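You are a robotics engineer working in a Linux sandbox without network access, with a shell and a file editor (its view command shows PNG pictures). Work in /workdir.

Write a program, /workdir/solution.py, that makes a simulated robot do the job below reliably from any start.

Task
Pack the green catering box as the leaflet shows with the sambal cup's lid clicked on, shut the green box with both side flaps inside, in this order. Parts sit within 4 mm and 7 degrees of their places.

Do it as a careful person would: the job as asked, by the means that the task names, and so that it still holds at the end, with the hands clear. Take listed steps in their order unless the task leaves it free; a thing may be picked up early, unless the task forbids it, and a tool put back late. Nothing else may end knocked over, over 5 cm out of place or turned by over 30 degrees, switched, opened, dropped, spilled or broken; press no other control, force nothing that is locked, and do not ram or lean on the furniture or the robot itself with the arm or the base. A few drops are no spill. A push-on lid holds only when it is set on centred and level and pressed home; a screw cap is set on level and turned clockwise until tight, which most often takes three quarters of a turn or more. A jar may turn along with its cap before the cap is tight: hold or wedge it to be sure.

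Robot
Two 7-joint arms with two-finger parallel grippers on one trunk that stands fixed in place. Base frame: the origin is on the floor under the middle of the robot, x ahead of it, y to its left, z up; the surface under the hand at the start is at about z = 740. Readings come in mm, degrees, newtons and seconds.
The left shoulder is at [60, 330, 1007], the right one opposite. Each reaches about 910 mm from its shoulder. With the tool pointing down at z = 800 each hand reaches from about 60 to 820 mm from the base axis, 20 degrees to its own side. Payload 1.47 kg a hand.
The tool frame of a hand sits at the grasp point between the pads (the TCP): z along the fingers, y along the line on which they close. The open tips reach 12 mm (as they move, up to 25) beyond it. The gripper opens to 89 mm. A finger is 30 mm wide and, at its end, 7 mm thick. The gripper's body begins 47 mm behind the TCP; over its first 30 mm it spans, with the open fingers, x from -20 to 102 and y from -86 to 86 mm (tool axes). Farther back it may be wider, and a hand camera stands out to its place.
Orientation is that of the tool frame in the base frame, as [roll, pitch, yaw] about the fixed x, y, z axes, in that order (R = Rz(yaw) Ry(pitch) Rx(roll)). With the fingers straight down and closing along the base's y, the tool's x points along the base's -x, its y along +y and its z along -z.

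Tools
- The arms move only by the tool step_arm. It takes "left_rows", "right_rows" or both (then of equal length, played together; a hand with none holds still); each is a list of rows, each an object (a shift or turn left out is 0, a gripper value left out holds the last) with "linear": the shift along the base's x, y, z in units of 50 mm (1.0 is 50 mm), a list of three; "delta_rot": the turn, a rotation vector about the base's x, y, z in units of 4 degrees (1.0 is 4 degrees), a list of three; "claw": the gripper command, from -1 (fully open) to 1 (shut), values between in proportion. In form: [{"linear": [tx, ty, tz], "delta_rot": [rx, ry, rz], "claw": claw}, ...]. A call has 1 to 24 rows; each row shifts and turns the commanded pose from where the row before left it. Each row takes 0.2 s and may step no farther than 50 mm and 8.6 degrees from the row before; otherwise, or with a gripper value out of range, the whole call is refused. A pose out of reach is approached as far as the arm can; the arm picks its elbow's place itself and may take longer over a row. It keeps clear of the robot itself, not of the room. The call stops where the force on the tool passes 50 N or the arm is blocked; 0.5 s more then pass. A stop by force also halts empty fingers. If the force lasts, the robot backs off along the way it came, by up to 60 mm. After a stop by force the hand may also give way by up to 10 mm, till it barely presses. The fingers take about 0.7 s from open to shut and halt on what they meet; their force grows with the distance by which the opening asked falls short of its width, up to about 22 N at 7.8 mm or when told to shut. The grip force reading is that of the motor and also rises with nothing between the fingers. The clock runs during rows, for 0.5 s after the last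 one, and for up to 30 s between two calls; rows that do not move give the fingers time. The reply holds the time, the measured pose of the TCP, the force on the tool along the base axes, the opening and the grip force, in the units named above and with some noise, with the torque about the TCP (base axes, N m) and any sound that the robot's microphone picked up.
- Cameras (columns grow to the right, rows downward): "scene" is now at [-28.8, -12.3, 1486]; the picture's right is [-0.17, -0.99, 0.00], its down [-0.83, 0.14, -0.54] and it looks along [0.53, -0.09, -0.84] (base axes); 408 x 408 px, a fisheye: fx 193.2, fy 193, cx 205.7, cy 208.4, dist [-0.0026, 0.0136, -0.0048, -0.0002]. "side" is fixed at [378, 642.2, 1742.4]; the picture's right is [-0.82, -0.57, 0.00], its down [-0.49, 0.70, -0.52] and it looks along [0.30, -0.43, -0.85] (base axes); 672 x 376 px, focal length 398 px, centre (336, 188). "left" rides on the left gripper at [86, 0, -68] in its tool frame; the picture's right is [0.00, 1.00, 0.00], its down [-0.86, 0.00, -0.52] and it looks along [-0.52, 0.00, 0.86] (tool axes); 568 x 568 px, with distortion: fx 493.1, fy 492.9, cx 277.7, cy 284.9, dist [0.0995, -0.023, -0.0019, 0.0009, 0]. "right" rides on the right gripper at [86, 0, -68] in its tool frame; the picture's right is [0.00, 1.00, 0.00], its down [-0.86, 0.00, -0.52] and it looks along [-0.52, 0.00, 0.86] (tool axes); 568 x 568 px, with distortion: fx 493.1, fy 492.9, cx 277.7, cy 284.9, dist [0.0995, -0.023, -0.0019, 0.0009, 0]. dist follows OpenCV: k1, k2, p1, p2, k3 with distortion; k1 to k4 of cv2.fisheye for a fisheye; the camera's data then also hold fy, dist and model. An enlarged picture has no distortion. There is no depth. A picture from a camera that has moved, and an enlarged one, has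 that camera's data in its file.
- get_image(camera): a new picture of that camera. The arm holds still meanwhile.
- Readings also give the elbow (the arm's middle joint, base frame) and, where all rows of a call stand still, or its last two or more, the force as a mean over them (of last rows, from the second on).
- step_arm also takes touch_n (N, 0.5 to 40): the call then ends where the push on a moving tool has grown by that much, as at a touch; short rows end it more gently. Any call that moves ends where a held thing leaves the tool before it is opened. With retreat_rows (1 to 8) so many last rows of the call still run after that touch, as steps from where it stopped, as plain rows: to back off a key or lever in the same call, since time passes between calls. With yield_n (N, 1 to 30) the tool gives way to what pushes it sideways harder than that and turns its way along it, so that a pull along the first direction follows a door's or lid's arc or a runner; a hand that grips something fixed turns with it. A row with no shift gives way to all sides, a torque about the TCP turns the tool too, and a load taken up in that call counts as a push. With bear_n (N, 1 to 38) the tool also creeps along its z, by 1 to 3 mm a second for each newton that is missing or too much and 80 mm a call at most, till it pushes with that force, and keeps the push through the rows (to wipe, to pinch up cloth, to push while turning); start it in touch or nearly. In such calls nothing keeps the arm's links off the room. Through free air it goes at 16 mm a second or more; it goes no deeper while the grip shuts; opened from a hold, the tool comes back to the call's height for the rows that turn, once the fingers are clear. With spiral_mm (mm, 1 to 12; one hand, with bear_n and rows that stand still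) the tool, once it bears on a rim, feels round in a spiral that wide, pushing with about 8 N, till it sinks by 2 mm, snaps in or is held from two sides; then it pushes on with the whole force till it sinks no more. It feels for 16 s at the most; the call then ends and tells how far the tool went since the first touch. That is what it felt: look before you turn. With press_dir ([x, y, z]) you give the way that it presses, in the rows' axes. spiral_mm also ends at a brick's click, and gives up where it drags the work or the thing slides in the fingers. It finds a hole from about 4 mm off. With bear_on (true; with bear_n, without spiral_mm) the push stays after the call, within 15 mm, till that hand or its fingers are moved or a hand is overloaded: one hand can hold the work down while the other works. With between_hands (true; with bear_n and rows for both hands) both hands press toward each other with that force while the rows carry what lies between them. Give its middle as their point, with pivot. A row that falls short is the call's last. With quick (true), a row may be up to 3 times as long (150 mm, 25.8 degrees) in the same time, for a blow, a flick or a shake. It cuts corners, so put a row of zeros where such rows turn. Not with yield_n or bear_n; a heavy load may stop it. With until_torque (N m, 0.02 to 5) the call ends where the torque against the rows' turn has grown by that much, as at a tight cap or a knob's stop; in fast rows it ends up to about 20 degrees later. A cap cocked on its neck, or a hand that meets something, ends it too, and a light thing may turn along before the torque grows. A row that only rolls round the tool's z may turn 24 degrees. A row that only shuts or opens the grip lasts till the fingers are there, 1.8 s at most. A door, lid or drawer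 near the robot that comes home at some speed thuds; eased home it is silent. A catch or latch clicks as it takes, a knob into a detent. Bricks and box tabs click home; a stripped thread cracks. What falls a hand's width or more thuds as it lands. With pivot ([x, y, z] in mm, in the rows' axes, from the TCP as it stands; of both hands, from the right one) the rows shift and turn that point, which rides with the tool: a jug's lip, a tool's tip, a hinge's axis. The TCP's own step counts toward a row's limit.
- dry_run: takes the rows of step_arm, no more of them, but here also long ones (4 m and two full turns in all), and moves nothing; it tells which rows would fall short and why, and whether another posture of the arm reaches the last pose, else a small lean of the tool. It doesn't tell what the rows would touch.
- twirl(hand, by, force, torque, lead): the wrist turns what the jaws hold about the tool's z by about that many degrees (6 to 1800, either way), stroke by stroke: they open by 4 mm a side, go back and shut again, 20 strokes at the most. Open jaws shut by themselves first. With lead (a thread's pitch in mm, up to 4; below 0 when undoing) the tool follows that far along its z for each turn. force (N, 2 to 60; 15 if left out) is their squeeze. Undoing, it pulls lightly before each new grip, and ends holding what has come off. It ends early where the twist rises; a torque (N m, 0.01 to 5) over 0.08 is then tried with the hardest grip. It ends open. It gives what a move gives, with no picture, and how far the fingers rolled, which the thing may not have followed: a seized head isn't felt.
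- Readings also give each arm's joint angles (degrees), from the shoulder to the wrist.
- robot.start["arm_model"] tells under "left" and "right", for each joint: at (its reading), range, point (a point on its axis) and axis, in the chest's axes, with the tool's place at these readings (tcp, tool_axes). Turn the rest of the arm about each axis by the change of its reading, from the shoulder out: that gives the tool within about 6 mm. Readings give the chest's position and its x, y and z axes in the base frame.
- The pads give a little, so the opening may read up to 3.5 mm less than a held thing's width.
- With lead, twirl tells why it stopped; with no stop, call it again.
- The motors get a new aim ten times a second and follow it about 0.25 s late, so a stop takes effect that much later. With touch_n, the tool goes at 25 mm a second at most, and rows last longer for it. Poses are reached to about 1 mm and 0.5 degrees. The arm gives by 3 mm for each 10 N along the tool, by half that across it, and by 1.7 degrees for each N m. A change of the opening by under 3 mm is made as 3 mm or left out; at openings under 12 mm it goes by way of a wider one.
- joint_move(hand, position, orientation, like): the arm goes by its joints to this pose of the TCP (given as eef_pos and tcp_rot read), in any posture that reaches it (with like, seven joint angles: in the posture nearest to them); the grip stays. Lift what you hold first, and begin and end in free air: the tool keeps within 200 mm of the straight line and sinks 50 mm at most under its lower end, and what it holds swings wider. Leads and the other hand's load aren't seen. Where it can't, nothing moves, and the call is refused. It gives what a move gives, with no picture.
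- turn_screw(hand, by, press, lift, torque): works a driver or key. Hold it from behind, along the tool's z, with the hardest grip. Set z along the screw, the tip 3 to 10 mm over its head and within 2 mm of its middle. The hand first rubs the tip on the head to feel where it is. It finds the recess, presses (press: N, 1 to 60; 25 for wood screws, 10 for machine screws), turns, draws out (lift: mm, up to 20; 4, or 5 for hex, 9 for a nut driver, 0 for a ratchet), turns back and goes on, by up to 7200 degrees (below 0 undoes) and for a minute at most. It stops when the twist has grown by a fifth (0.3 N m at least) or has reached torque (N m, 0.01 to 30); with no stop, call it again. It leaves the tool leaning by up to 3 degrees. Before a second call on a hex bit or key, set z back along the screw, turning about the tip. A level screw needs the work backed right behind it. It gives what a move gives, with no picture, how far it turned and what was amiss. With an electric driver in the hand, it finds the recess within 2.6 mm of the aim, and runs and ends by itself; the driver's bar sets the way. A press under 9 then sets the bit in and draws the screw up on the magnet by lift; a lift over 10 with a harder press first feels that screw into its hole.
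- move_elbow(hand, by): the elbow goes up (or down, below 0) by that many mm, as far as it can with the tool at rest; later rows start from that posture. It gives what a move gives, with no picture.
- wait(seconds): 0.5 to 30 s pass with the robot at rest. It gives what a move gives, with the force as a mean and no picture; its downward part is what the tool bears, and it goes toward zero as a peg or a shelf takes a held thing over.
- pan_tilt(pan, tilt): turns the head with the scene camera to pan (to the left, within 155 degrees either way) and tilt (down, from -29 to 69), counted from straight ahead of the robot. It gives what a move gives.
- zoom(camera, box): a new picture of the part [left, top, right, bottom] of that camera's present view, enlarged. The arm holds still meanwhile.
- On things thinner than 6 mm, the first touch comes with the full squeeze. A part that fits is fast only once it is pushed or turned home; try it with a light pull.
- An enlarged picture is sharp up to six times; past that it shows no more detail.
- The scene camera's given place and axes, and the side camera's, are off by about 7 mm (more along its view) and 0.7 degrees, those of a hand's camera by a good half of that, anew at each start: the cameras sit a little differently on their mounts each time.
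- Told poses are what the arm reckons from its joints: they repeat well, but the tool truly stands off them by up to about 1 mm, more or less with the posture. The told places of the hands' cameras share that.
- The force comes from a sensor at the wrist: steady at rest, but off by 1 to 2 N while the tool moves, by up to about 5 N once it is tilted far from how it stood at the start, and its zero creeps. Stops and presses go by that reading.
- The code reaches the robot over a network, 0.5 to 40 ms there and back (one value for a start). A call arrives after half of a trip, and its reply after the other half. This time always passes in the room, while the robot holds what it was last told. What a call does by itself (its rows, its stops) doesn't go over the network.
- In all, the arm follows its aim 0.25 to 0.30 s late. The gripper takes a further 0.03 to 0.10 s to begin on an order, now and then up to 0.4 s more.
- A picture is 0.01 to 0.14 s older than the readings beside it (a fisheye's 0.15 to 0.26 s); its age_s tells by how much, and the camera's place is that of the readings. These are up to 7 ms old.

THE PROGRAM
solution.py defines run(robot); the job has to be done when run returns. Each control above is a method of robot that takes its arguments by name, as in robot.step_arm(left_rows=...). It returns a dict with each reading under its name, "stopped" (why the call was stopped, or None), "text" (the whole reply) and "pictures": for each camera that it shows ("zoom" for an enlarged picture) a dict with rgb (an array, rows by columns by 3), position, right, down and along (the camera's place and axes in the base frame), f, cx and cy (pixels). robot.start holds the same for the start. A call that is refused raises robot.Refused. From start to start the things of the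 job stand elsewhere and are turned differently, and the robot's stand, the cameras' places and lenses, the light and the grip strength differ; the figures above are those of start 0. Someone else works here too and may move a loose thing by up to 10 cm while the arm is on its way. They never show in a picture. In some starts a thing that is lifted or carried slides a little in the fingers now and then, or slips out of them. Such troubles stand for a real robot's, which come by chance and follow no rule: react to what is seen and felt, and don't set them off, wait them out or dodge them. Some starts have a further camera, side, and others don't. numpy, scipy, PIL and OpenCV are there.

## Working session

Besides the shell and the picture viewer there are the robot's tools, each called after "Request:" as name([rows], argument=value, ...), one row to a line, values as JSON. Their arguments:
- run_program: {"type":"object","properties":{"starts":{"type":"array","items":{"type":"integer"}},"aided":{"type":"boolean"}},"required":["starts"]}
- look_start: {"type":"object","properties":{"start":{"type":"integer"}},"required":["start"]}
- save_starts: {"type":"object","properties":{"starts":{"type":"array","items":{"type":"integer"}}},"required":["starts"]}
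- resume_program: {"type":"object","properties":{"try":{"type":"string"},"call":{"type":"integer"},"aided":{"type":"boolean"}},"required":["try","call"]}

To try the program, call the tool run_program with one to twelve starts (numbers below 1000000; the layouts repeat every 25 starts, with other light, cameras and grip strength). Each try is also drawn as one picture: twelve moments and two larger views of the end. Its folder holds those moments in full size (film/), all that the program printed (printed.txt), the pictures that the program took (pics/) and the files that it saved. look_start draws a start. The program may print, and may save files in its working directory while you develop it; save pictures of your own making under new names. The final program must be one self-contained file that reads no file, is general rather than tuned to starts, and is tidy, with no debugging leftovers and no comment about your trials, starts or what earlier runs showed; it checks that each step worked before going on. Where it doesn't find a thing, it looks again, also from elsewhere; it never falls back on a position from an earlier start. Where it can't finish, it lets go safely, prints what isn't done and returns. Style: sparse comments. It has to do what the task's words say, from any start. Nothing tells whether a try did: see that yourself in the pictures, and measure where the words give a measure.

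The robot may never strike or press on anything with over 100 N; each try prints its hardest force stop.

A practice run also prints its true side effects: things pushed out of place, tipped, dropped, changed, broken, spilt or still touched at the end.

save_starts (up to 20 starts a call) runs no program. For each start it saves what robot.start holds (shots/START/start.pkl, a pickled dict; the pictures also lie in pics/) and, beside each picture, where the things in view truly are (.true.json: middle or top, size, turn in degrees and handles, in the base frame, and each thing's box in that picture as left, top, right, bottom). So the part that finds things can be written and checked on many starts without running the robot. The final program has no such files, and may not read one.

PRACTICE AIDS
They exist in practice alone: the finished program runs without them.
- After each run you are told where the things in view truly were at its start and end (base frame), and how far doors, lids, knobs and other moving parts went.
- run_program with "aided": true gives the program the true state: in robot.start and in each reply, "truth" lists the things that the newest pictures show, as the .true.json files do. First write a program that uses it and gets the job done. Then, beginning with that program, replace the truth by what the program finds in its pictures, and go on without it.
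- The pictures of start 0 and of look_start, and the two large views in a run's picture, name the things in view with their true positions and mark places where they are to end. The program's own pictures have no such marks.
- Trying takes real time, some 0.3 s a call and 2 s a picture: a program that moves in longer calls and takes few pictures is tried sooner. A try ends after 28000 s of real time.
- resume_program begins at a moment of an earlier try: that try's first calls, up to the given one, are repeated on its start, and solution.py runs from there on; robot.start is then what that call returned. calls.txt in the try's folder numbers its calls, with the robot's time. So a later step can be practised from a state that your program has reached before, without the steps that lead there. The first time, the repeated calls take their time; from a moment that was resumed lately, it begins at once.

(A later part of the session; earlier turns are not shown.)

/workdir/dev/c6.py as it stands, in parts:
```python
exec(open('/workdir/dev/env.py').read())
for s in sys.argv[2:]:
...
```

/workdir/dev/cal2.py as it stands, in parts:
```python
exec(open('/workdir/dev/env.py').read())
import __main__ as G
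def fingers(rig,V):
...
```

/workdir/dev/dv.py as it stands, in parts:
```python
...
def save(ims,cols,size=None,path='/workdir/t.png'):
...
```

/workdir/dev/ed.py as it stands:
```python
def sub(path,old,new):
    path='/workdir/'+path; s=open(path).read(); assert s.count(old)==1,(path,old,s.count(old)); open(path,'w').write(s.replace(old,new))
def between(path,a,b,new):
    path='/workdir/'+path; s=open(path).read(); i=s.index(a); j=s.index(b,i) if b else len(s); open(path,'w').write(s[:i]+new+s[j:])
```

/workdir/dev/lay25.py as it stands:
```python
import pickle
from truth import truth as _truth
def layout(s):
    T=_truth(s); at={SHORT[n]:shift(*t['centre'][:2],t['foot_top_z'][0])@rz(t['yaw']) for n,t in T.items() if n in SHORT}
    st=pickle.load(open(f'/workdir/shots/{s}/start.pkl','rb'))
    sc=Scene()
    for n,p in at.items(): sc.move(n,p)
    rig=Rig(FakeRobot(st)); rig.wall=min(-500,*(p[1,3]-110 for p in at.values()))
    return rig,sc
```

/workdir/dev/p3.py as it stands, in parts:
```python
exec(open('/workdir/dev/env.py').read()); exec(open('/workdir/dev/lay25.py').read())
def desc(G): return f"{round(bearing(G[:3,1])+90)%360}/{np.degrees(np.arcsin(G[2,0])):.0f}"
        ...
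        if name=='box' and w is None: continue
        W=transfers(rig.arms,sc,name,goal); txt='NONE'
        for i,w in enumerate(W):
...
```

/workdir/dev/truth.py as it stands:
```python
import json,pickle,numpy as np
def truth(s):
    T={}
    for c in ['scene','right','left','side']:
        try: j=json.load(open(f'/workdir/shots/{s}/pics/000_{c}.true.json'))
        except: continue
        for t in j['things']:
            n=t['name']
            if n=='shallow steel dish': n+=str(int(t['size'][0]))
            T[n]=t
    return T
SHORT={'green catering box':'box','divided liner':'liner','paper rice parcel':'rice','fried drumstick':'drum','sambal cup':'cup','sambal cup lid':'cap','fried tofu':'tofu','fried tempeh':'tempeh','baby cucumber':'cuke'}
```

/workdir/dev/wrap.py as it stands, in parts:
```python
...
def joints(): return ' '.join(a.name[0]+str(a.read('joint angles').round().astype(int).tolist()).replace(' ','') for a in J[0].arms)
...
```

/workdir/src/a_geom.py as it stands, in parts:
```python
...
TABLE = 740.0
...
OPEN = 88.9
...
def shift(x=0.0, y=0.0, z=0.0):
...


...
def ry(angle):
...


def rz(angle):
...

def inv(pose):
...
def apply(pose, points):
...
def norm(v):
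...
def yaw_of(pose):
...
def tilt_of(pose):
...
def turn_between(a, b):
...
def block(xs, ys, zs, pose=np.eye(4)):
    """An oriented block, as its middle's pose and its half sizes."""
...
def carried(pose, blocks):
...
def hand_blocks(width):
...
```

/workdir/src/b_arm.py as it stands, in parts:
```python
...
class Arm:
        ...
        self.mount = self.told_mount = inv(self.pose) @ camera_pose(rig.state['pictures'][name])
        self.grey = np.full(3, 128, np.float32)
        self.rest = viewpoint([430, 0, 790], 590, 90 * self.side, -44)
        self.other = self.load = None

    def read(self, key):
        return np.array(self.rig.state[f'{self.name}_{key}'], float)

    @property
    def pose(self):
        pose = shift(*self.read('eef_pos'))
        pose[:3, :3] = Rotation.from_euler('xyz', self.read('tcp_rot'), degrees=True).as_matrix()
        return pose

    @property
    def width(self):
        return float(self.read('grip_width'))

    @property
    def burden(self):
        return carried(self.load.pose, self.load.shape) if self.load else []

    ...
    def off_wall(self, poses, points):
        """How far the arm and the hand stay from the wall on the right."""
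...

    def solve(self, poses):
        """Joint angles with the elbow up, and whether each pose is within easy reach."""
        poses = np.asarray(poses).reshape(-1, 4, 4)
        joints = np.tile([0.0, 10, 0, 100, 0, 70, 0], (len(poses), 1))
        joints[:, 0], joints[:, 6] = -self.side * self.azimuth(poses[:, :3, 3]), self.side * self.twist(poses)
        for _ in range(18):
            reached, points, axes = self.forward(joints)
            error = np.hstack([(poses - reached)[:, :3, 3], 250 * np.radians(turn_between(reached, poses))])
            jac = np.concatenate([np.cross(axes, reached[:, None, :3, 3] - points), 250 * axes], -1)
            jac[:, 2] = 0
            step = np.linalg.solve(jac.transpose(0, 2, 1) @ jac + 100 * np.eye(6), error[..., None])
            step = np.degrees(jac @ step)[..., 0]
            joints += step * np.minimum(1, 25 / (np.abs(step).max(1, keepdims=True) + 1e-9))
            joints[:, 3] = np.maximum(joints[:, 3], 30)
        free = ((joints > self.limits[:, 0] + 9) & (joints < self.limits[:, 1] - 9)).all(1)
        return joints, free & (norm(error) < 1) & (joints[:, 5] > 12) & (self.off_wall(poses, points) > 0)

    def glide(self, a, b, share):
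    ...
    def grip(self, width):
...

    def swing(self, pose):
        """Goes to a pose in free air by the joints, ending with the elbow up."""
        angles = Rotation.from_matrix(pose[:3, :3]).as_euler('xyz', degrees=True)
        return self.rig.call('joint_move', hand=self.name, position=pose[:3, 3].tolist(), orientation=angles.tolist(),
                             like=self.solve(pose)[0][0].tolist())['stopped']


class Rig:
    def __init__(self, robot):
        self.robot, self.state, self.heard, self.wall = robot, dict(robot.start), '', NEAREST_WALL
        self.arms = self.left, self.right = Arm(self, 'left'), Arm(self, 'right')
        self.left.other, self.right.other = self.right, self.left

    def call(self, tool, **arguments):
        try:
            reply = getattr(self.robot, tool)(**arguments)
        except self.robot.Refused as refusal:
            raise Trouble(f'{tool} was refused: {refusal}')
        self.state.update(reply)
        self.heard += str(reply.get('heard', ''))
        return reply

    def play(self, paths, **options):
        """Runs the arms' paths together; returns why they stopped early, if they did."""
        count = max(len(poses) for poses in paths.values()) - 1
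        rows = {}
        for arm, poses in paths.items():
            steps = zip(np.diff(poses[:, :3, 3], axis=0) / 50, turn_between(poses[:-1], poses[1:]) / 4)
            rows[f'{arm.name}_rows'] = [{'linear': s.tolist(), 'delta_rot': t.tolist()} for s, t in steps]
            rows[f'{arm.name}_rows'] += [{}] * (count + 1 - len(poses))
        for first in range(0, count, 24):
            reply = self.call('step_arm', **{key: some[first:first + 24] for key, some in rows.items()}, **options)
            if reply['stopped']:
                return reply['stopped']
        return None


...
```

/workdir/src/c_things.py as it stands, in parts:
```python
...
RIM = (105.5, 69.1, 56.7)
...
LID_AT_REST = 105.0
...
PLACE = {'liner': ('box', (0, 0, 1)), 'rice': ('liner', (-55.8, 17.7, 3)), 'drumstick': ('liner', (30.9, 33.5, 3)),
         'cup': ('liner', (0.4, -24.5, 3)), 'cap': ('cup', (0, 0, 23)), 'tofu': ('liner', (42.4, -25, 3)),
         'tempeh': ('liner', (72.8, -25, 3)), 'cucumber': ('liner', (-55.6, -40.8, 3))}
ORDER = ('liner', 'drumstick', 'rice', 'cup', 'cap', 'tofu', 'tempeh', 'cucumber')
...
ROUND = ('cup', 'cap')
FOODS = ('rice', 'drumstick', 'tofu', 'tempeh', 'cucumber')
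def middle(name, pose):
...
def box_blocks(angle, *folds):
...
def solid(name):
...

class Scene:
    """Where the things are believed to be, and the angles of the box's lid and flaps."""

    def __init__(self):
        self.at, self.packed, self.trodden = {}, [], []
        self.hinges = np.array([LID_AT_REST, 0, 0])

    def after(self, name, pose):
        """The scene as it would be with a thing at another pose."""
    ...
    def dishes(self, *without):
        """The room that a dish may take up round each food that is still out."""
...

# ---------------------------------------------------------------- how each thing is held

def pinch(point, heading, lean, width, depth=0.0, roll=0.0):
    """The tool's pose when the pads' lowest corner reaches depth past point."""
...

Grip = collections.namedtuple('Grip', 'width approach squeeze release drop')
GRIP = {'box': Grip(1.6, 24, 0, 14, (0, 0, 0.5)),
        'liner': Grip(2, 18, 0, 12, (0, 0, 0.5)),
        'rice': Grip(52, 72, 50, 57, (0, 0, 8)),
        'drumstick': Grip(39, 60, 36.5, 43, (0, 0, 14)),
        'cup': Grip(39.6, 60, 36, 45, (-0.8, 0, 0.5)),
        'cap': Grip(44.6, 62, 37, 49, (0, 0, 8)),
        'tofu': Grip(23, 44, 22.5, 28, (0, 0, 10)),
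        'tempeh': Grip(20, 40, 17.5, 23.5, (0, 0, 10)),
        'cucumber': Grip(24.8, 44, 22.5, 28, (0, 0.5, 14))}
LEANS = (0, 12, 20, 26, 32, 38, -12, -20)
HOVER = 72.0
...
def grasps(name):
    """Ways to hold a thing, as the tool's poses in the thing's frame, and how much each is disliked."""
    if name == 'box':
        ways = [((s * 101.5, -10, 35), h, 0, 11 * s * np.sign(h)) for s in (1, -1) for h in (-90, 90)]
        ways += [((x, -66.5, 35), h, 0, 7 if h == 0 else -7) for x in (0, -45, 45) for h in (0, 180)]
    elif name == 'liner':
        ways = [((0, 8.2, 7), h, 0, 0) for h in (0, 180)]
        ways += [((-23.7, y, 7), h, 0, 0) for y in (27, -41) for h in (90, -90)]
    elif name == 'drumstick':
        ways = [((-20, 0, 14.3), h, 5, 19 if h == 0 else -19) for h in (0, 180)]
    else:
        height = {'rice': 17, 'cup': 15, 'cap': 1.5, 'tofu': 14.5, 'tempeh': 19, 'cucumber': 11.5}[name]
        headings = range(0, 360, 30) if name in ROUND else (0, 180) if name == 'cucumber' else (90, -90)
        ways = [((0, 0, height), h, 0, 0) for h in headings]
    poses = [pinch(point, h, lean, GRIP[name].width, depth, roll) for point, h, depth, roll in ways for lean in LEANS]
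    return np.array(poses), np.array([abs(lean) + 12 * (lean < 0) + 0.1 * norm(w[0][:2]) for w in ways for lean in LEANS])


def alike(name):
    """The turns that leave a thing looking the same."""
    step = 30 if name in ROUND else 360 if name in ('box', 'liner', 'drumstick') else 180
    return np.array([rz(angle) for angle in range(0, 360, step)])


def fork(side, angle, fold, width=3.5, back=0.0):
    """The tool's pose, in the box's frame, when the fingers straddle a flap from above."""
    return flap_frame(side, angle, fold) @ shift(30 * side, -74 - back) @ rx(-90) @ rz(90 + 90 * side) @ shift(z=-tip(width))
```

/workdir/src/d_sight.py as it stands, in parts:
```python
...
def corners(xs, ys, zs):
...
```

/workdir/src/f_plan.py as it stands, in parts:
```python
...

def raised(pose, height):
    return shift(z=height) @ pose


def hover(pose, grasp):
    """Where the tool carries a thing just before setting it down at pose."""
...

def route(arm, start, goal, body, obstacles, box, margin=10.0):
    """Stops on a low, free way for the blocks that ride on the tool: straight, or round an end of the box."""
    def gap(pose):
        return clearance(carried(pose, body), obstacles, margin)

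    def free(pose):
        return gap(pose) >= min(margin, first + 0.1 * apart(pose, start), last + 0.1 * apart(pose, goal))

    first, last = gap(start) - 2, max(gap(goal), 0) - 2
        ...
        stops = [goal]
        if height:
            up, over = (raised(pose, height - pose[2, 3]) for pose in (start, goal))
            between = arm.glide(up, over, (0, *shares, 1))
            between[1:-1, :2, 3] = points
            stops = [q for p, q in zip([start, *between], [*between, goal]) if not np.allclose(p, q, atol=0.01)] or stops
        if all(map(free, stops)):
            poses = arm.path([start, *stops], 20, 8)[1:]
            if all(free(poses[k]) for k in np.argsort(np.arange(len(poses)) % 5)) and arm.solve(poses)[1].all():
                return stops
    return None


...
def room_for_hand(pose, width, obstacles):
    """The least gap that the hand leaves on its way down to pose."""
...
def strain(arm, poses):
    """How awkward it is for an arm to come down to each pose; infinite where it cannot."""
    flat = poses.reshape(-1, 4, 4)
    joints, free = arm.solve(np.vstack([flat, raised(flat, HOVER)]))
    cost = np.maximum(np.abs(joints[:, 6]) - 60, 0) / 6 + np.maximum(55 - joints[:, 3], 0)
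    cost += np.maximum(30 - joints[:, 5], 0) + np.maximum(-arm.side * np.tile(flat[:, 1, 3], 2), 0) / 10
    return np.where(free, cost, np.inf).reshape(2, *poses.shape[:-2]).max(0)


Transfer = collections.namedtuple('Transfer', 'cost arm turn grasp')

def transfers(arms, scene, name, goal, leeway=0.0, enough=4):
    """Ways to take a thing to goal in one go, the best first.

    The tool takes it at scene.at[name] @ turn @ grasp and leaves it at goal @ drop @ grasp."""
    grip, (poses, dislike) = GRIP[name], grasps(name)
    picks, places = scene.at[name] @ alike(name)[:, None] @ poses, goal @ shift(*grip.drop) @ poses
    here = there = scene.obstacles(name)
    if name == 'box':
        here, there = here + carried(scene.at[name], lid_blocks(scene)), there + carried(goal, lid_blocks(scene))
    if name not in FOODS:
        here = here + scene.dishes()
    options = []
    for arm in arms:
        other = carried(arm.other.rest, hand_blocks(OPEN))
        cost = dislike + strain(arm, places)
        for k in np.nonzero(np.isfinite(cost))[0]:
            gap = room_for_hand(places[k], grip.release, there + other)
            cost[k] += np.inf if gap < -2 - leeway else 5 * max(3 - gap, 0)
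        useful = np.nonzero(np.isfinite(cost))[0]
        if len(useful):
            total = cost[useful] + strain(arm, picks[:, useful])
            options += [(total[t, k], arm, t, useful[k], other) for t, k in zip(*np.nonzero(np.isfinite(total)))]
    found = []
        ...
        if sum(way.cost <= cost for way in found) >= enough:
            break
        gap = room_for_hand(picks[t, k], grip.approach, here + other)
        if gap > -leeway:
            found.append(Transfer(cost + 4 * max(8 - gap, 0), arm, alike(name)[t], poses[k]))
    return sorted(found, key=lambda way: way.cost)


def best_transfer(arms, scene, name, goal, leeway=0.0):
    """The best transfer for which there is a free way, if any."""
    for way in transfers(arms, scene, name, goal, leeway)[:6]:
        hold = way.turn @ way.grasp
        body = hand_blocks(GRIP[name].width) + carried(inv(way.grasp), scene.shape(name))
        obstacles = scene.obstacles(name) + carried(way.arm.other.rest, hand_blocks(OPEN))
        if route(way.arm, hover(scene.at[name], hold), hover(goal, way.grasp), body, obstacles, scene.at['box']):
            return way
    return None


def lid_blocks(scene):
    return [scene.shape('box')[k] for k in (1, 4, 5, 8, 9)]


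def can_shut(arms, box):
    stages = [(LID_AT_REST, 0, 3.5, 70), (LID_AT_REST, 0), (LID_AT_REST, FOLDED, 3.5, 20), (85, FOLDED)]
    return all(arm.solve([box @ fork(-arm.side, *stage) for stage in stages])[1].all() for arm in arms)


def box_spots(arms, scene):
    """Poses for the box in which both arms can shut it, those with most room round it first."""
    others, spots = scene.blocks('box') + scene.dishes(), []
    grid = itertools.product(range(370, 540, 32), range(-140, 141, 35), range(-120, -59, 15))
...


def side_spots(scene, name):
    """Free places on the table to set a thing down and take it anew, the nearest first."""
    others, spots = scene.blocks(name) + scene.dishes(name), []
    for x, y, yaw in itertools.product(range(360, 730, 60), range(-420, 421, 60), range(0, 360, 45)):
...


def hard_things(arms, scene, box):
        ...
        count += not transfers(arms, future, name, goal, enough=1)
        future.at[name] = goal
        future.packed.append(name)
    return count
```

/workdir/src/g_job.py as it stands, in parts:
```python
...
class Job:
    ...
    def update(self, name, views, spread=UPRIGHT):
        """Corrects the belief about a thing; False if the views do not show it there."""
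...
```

```bash
cd /workdir && cp -r src /tmp/src_ctx5 && python3 - <<'E'
exec(open('dev/ed.py').read())
# ---- arm
sub('src/b_arm.py','''    def solve(self, poses):
        """Joint angles with the elbow up, and whether each pose is within easy reach."""''','''    def solve(self, poses, spare=0.0):
        """Joint angles with the elbow up, and whether each pose is within easy reach."""''')
sub('src/b_arm.py','''        free = ((joints > self.limits[:, 0] + 9) & (joints < self.limits[:, 1] - 9)).all(1)
        return joints, free & (norm(error) < 1) & (joints[:, 5] > 12) & (self.off_wall(poses, points) > 0)
''','''        room = np.c_[joints - self.limits[:, 0] - 6, self.limits[:, 1] - joints - 6, 159 - joints[:, 3],
                     joints[:, 3] - 32, joints[:, 5] - 9, self.off_wall(poses, points) / 2 + 2]
        return joints, (norm(error) < 1) & (room.min(1) > spare)
''')
between('src/b_arm.py','    def swing(self','\n\nclass Rig','''    def swing(self, pose):
        """Goes to a pose in free air by the joints, asking for the elbow up."""
        angles = Rotation.from_matrix(pose[:3, :3]).as_euler('xyz', degrees=True)
        return self.rig.call('joint_move', hand=self.name, position=pose[:3, 3].tolist(), orientation=angles.tolist(),
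                             like=self.solve(pose)[0][0].tolist())['stopped']
''')
sub('src/b_arm.py','''    @property
    def burden(self):''','''    @property
    def force(self):
        return self.read('contact_force')

    @property
    def burden(self):''')
# ---- scene
between('src/c_things.py','class Scene:','\n\n# ---------------------------------------------------------------- how each','''def alike(name):
    """The turns about the vertical that leave a thing looking the same."""
    step = 30 if name in ROUND else 360 if name in ('box', 'liner', 'drumstick') else 180
    return np.array([rz(angle) for angle in range(0, 360, step)])


class Scene:
    """Where the things are believed to be, and the angles of the box's lid and flaps."""

    def __init__(self):
        self.at, self.trodden, self.dishes = {}, [], []
        self.hinges, self.clicked = np.array([LID_AT_REST, 0, 0]), False

    def after(self, name, pose):
        """The scene as it would be with a thing at another pose."""
        then = copy.deepcopy(self)
        then.move(name, pose)
        return then

    def shape(self, name):
        return box_blocks(*self.hinges) if name == 'box' else solid(name)

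    def blocks(self, *without):
        return [b for name, pose in self.at.items() if name not in without for b in carried(pose, self.shape(name))]

    def obstacles(self, *without):
        """The things, the table, the trunk, and what lies behind the things, where the leaflet and the bottle stand."""
        room = [block((0, 1200), (-900, 900), (TABLE - 50, TABLE)), block((-200, 150), (-200, 200), (0, 1600))]
        for y in range(-600, 601, 200):
            back = max([780] + [spot[0] + 50 for spot in self.trodden if abs(spot[1] - y) < 220])
            room.append(block((0, 200), (-100, 100), (0, 310), shift(back, y, TABLE) @ ry(30)))
        return self.blocks(*without) + room

    def inside(self, name):
        if name == 'box' or not {'box', name} <= self.at.keys():
            return False
        return (np.abs(middle(name, inv(self.at['box']) @ self.at[name])[:2]) < RIM[:2]).all()

    def contents(self):
        return [name for name in ORDER if self.inside(name)]

    def move(self, name, pose):
        riders = self.contents() if name == 'box' else ['cup'] if name == 'cap' and self.clicked else []
        if name in self.at:
            self.at.update({rider: pose @ inv(self.at[name]) @ self.at[rider] for rider in riders})
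        self.at[name] = pose
        self.trodden.append(pose[:2, 3])

    def target(self, name):
        parent, spot = PLACE[name]
        base = self.target('cup') if name == 'cap' and self.clicked else self.at[parent]
        return shift(*base[:3, 3]) @ rz(yaw_of(self.at['box' if parent == 'box' else 'liner'])) @ shift(*spot)

    def error(self, name):
        """How far a thing is from its place, in mm and in degrees."""
        pose, target = self.at[name], self.target(name)
        turn = tilt_of(pose) if name in ROUND else norm(turn_between(pose @ alike(name), target)).min()
        return np.array([norm(middle(name, pose) - middle(name, target)), turn])

    def packed(self, name):
        if name == 'cap' or name == 'cup' and self.clicked:
            return self.clicked
        return self.inside(name) and (self.error(name) < (10, 12)).all()
''')
between('src/c_things.py',"Grip = collections","LEANS =",'''Grip = collections.namedtuple('Grip', 'width approach squeeze release drop')
GRIP = {'box': Grip(1.6, 24, 0, 14, shift(0, 0, 0.5)),
        'liner': Grip(2, 18, 0, 12, shift(0, 0, 0.5)),
        'rice': Grip(52, 72, 50, 58, shift(0, 1, 1.5)),
        'drumstick': Grip(39, 60, 36.5, 43, shift(1, -2, 14) @ rz(-2)),
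        'cup': Grip(39.6, 60, 36, 45, shift(-0.8, 0, 0.5)),
        'cap': Grip(44.6, 62, 37, 49, shift(0, 0, 0.5)),
        'tofu': Grip(23, 44, 22.5, 28, shift(0, 0, 10)),
        'tempeh': Grip(20, 40, 17.5, 23.5, shift(0, 0, 10)),
        'cucumber': Grip(24.8, 44, 22.5, 28, shift(0, 1.5, 14))}
''')
sub('src/c_things.py',"height = {'rice': 17,","height = {'rice': 24.5,")
sub('src/c_things.py',"ways += [((-23.7, y, 7), h, 0, 0) for y in (27, -41) for h in (90, -90)]","ways += [((x, y, 7), h, 0, 0) for x, y in ((-23.7, 27), (-23.7, -41), (59, -22)) for h in (90, -90)]")
between('src/c_things.py','def alike(name):\n    """The turns that leave','def fork','')
# ---- planning
sub('src/f_plan.py','def route(arm, start, goal, body, obstacles, box, margin=10.0):','def route(arm, start, goal, body, obstacles, box, margin=10.0, spare=0.0):')
sub('src/f_plan.py','and arm.solve(poses)[1].all():\n                return stops','and arm.solve(poses, spare)[1].all():\n                return stops')
sub('src/f_plan.py',"joints, free = arm.solve(np.vstack([flat, raised(flat, HOVER)]))","joints, free = arm.solve(np.vstack([flat, raised(flat, HOVER)]), SPARE)")
sub('src/f_plan.py',"def raised(pose, height):","SPARE = 4.0\n\n\ndef raised(pose, height):")
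sub('src/f_plan.py',"'cost arm turn grasp')","'cost arm turn grasp opening')")
sub('src/f_plan.py',"goal @ shift(*grip.drop) @ poses","goal @ grip.drop @ poses")
sub('src/f_plan.py',"here = there = scene.obstacles(name)\n","here = there = scene.obstacles(name)\n    opening = grip.release + 3 if scene.inside(name) else grip.approach\n")
sub('src/f_plan.py',"here = here + scene.dishes()","here = here + scene.dishes")
sub('src/f_plan.py',"room_for_hand(picks[t, k], grip.approach, here + other)","room_for_hand(picks[t, k], opening, here + other)")
sub('src/f_plan.py',"alike(name)[t], poses[k]))","alike(name)[t], poses[k], opening))")
between('src/f_plan.py','def best_transfer','def lid_blocks','''def best_transfer(arms, scene, name, goal, leeway=0.0):
    """The best transfer for which there is a free way, if any; one that keeps low is preferred."""
    found = []
    for way in transfers(arms, scene, name, goal, leeway)[:6]:
        if found and way.cost > min(found)[0]:
            break
        start = hover(scene.at[name], way.turn @ way.grasp)
        body = hand_blocks(GRIP[name].width) + carried(inv(way.grasp), scene.shape(name))
        obstacles = scene.obstacles(name) + carried(way.arm.other.rest, hand_blocks(OPEN))
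        stops = route(way.arm, start, hover(goal, way.grasp), body, obstacles, scene.at['box'], spare=SPARE / 2)
        if stops:
            found.append((way.cost + max(stop[2, 3] for stop in stops) - start[2, 3], len(found), way))
    return min(found)[2] if found else None


''')
sub('src/f_plan.py',"for stage in stages])[1].all()","for stage in stages], SPARE)[1].all()")
sub('src/f_plan.py',"scene.blocks('box') + scene.dishes(), []","scene.blocks('box', *scene.contents()) + scene.dishes, []")
sub('src/f_plan.py',"scene.blocks(name) + scene.dishes(name), []","scene.blocks(name) + scene.dishes, []")
sub('src/f_plan.py',"        future.at[name] = goal\n        future.packed.append(name)\n","        future.at[name] = goal\n")
sub('dev/lay25.py',"    rig=Rig(","    sc.dishes=[block((-72,72),(-72,72),(-4,8),at[n]) for n in FOODS if n in at]\n    rig=Rig(")
between('dev/p3.py',"        W=transfers",None,'''        t=time.time(); w=best_transfer(rig.arms,sc,name,goal) or best_transfer(rig.arms,sc,name,goal,3); txt='NONE'
        if w:
            held=w.turn@w.grasp; body=hand_blocks(GRIP[name].width)+carried(inv(held),sc.shape(name))
            r=route(w.arm,hover(sc.at[name],held),hover(goal,w.grasp),body,sc.obstacles(name)+carried(w.arm.other.rest,hand_blocks(OPEN)),sc.at['box'])
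            txt=f"{w.arm.name[0]}{desc(w.grasp)}"+(f"c{w.cost:.0f}" if w.cost>70 else '')+(f" h{max(p[2,3] for p in r)-r[-1][2,3]:.0f}" if max(p[2,3] for p in r)-r[-1][2,3]>8 else '')+(f" {time.time()-t:.0f}s" if time.time()-t>4 else '')
        out.append(f"{name[:3]}:{txt}"); sc.move(name,goal)
    print(s,' '.join(out),flush=True)
''')
E
(python3 dev/p3.py 0 1 2 3 4 5 6 7 8 9 10 11 12 > /tmp/pa.txt 2>&1 &) ; python3 dev/p3.py 13 14 15 16 17 18 19 20 21 22 23 24 > /tmp/pb.txt 2>&1; sleep 15; cat /tmp/pa.txt /tmp/pb.txt
```

```text
0 box [370.   0.] -90 n1 h0 1.5s box:l0/0 lin:l0/0 dru:l0/0 ric:l270/0 cup:r180/0 h24 23s cap:l330/26 tof:r90/0 tem:r90/0 cuc:r180/-12
1 box [466.  35.] -90 n2 h0 3.1s box:l270/0 lin:l90/0 dru:l0/0 ric:l270/0 cup:l0/12 cap:r180/0 tof:r90/0 tem:r90/0 cuc:r180/12
2 box [370.   0.] -105 n1 h0 1.5s box:l0/0 lin:l0/0 dru:l0/-11 ric:l270/0 cup:r180/0 cap:l0/0 tof:r270/0 17s tem:r270/0 9s cuc:r180/12
3 box [466.   0.] -75 n1 h0 1.7s box:r180/0 lin:l0/0 dru:l0/-19c70 9s ric:l270/0 cup:r180/0 cap:r150/0 tof:r90/0 tem:r90/0 cuc:r180/12
4 box [370.   0.] -90 n8 h1 12.6s box:l0/0 lin:NONE dru:l0/0 5s ric:l270/0 cup:l0/0 h24 26s cap:r150/0 11s tof:r270/12 9s tem:r90/0 5s cuc:r180/12
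5 NO SPOT 0
6 box [466.   0.] -90 n1 h0 1.9s box:r180/0 lin:l0/0 dru:l0/0 ric:l270/0 cup:r180/0 cap:r180/0 tof:r90/0 tem:r90/0 cuc:r180/12
7 box [434.  35.] -90 n1 h0 1.8s box:l0/0 lin:l90/0 dru:l0/-11 ric:l270/0 cup:r180/0 cap:r180/0 tof:r90/12 tem:r90/12 cuc:r180/20
8 box [434. -70.] -90 n1 h0 1.8s box:r180/0 lin:l90/0 dru:l0/0 ric:l270/0 cup:r180/0 cap:r180/32 tof:r270/12 6s tem:r270/12 5s cuc:r180/12
9 box [434. -35.] -90 n1 h0 1.7s box:l0/0 lin:l90/0 dru:l0/0 ric:l270/0 cup:r180/20 cap:r180/0 tof:r90/0 tem:r90/0 cuc:r180/12
10 box [402. 140.] -75 n1 h0 1.6s box:l270/0 lin:l0/0 dru:l0/0 ric:l270/0 h16 5s cup:r180/0 cap:r180/0 tof:r90/0 tem:r90/12 cuc:r180/12
11 box [498. -35.] -90 n1 h0 1.8s box:l0/0 lin:l90/0 dru:l0/0 ric:l270/0 cup:r180/0 cap:r180/20 tof:r90/12 tem:r90/12 cuc:r180/12
12 box [466.   0.] -75 n1 h0 1.8s box:r180/0 lin:l0/0 dru:l0/-19 10s ric:l270/0 cup:r180/0 cap:r150/0 tof:r90/12 tem:r90/12 cuc:r180/12
13 box [370. -35.] -60 n2 h0 3.1s box:l0/0 lin:r180/0 11s dru:l0/0 ric:l270/0 h61 6s cup:r180/0 cap:r30/26 tof:r90/0 tem:r90/0 cuc:r180/-12
14 box [434. -70.] -90 n8 h1 12.8s box:r180/0 lin:l0/0 dru:l0/0 ric:l270/0 cup:r180/0 cap:r150/0 tof:r270/26 tem:r90/12 cuc:NONE
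15 box [498. -35.] -90 n1 h0 1.6s box:r180/0 lin:l0/0 dru:l0/0 ric:l270/0 cup:r180/-12 cap:r180/0 tof:r270/26 tem:r90/32 h60 8s cuc:r180/26
16 box [ 370. -105.] -105 n1 h0 1.5s box:r270/12 lin:l0/0 dru:l0/0c80 ric:l270/0 cup:r180/0 15s cap:r180/0 tof:r270/12 tem:r270/12 5s cuc:r180/12
17 box [434. -70.] -90 n1 h0 1.6s box:r180/0 lin:l90/0 dru:l0/0 ric:l270/0 cup:r180/0 cap:r180/0 tof:r90/0 tem:r270/12 4s cuc:r180/12
18 box [402.   0.] -90 n1 h0 1.6s box:r180/0 lin:r180/12 dru:l0/-11 5s ric:l270/0 cup:r180/0 cap:r150/0 tof:r270/20 tem:r270/12 4s cuc:r0/26
19 box [434.  70.] -90 n1 h0 1.6s box:l0/0 lin:l0/0 dru:l0/-11 ric:l270/0 cup:l0/0 cap:r180/0 tof:r270/20 4s tem:r90/12 cuc:l0/32
20 box [402. -70.] -105 n1 h0 1.7s box:l0/0 lin:l180/0 dru:l0/0 ric:l270/0 cup:l0/12 cap:r180/0 16s tof:r270/0 9s tem:r270/12 cuc:r180/12
21 box [466.  35.] -90 n1 h0 1.6s box:l0/0 lin:l180/0 dru:l0/-11 ric:l270/0 cup:r180/0 cap:r180/20 tof:r90/0 tem:r90/0 cuc:r180/12
22 box [ 370. -105.] -90 n2 h0 3.4s box:r0/0 lin:l0/0 dru:l0/0 ric:l270/0 cup:r180/0 cap:r150/0 6s tof:r270/12 tem:r270/12 cuc:r180/12
23 box [370.  70.] -105 n1 h0 1.7s box:r180/0 lin:l0/0 dru:l0/-11 ric:l270/0 cup:r30/20 cap:r180/0 6s tof:r90/0 h128 41s tem:r270/12 14s cuc:l180/12
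24 box [370.   0.] -90 n1 h0 1.5s box:l0/0 lin:l0/0 dru:l0/0 6s ric:l270/0 cup:r180/0 h24 31s cap:r180/12 h35 11s tof:r90/0 h23 15s tem:r90/0 cuc:r180/12
```

```bash
cd /workdir && cat > dev/p6.py <<'E'
exec(open('/workdir/dev/env.py').read()); exec(open('/workdir/dev/lay25.py').read())
def plot(sc,spots=()):
    im=np.full((750,1200,3),255,np.uint8)
    def P(p): return np.c_[600-p[:,1],950-p[:,0]].astype(np.int32)
    for col,bl in (((150,150,255),sc.dishes),((0,0,0),sc.blocks()),((0,160,0),[b for s in spots for b in carried(s,box_blocks(105,0,0))])):
        for m,h in bl: cv2.polylines(im,[cv2.convexHull(P(apply(m,corners(*[(-x,x) for x in h]))))],True,col,2)
    for n,p in sc.at.items(): cv2.putText(im,n[:4],tuple(P(p[None,:3,3])[0]),0,0.9,(255,0,0),2)
    return im
if __name__=='__main__':
    ims=[]
    for s in map(int,sys.argv[1:]):
        rig,sc=layout(s); ims.append(plot(sc,list(itertools.islice(box_spots(rig.arms,sc),1))))
    save(ims,3,520)
    for yaw in range(-135,-44,15):
        print(yaw,*[f"{x}:"+''.join('#' if can_shut(rig.arms,shift(x,y,TABLE)@rz(yaw)) else '.' for y in range(200,-201,-50)) for x in range(320,601,40)])
E
python3 dev/p6.py 5 0 4 23 24 14
```

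```text
-135 320:####..... 360:#####.... 400:#####.... 440:####..... 480:##....... 520:......... 560:......... 600:.........
-120 320:####..... 360:######... 400:######... 440:#####.... 480:###...... 520:......... 560:......... 600:.........
-105 320:..###.... 360:#######.. 400:########. 440:#######.. 480:#####.... 520:.##...... 560:......... 600:.........
-90 320:...###... 360:.#######. 400:######### 440:######### 480:..#####.. 520:...###... 560:......... 600:.........
-75 320:....###.. 360:..####### 400:.######## 440:..####### 480:....##### 520:......##. 560:......... 600:.........
-60 320:....##### 360:...###### 400:...###### 440:....##### 480:......### 520:......... 560:......... 600:.........
-45 320:.....#### 360:...###### 400:....##### 440:.....#### 480:.......## 520:......... 560:......... 600:.........
```

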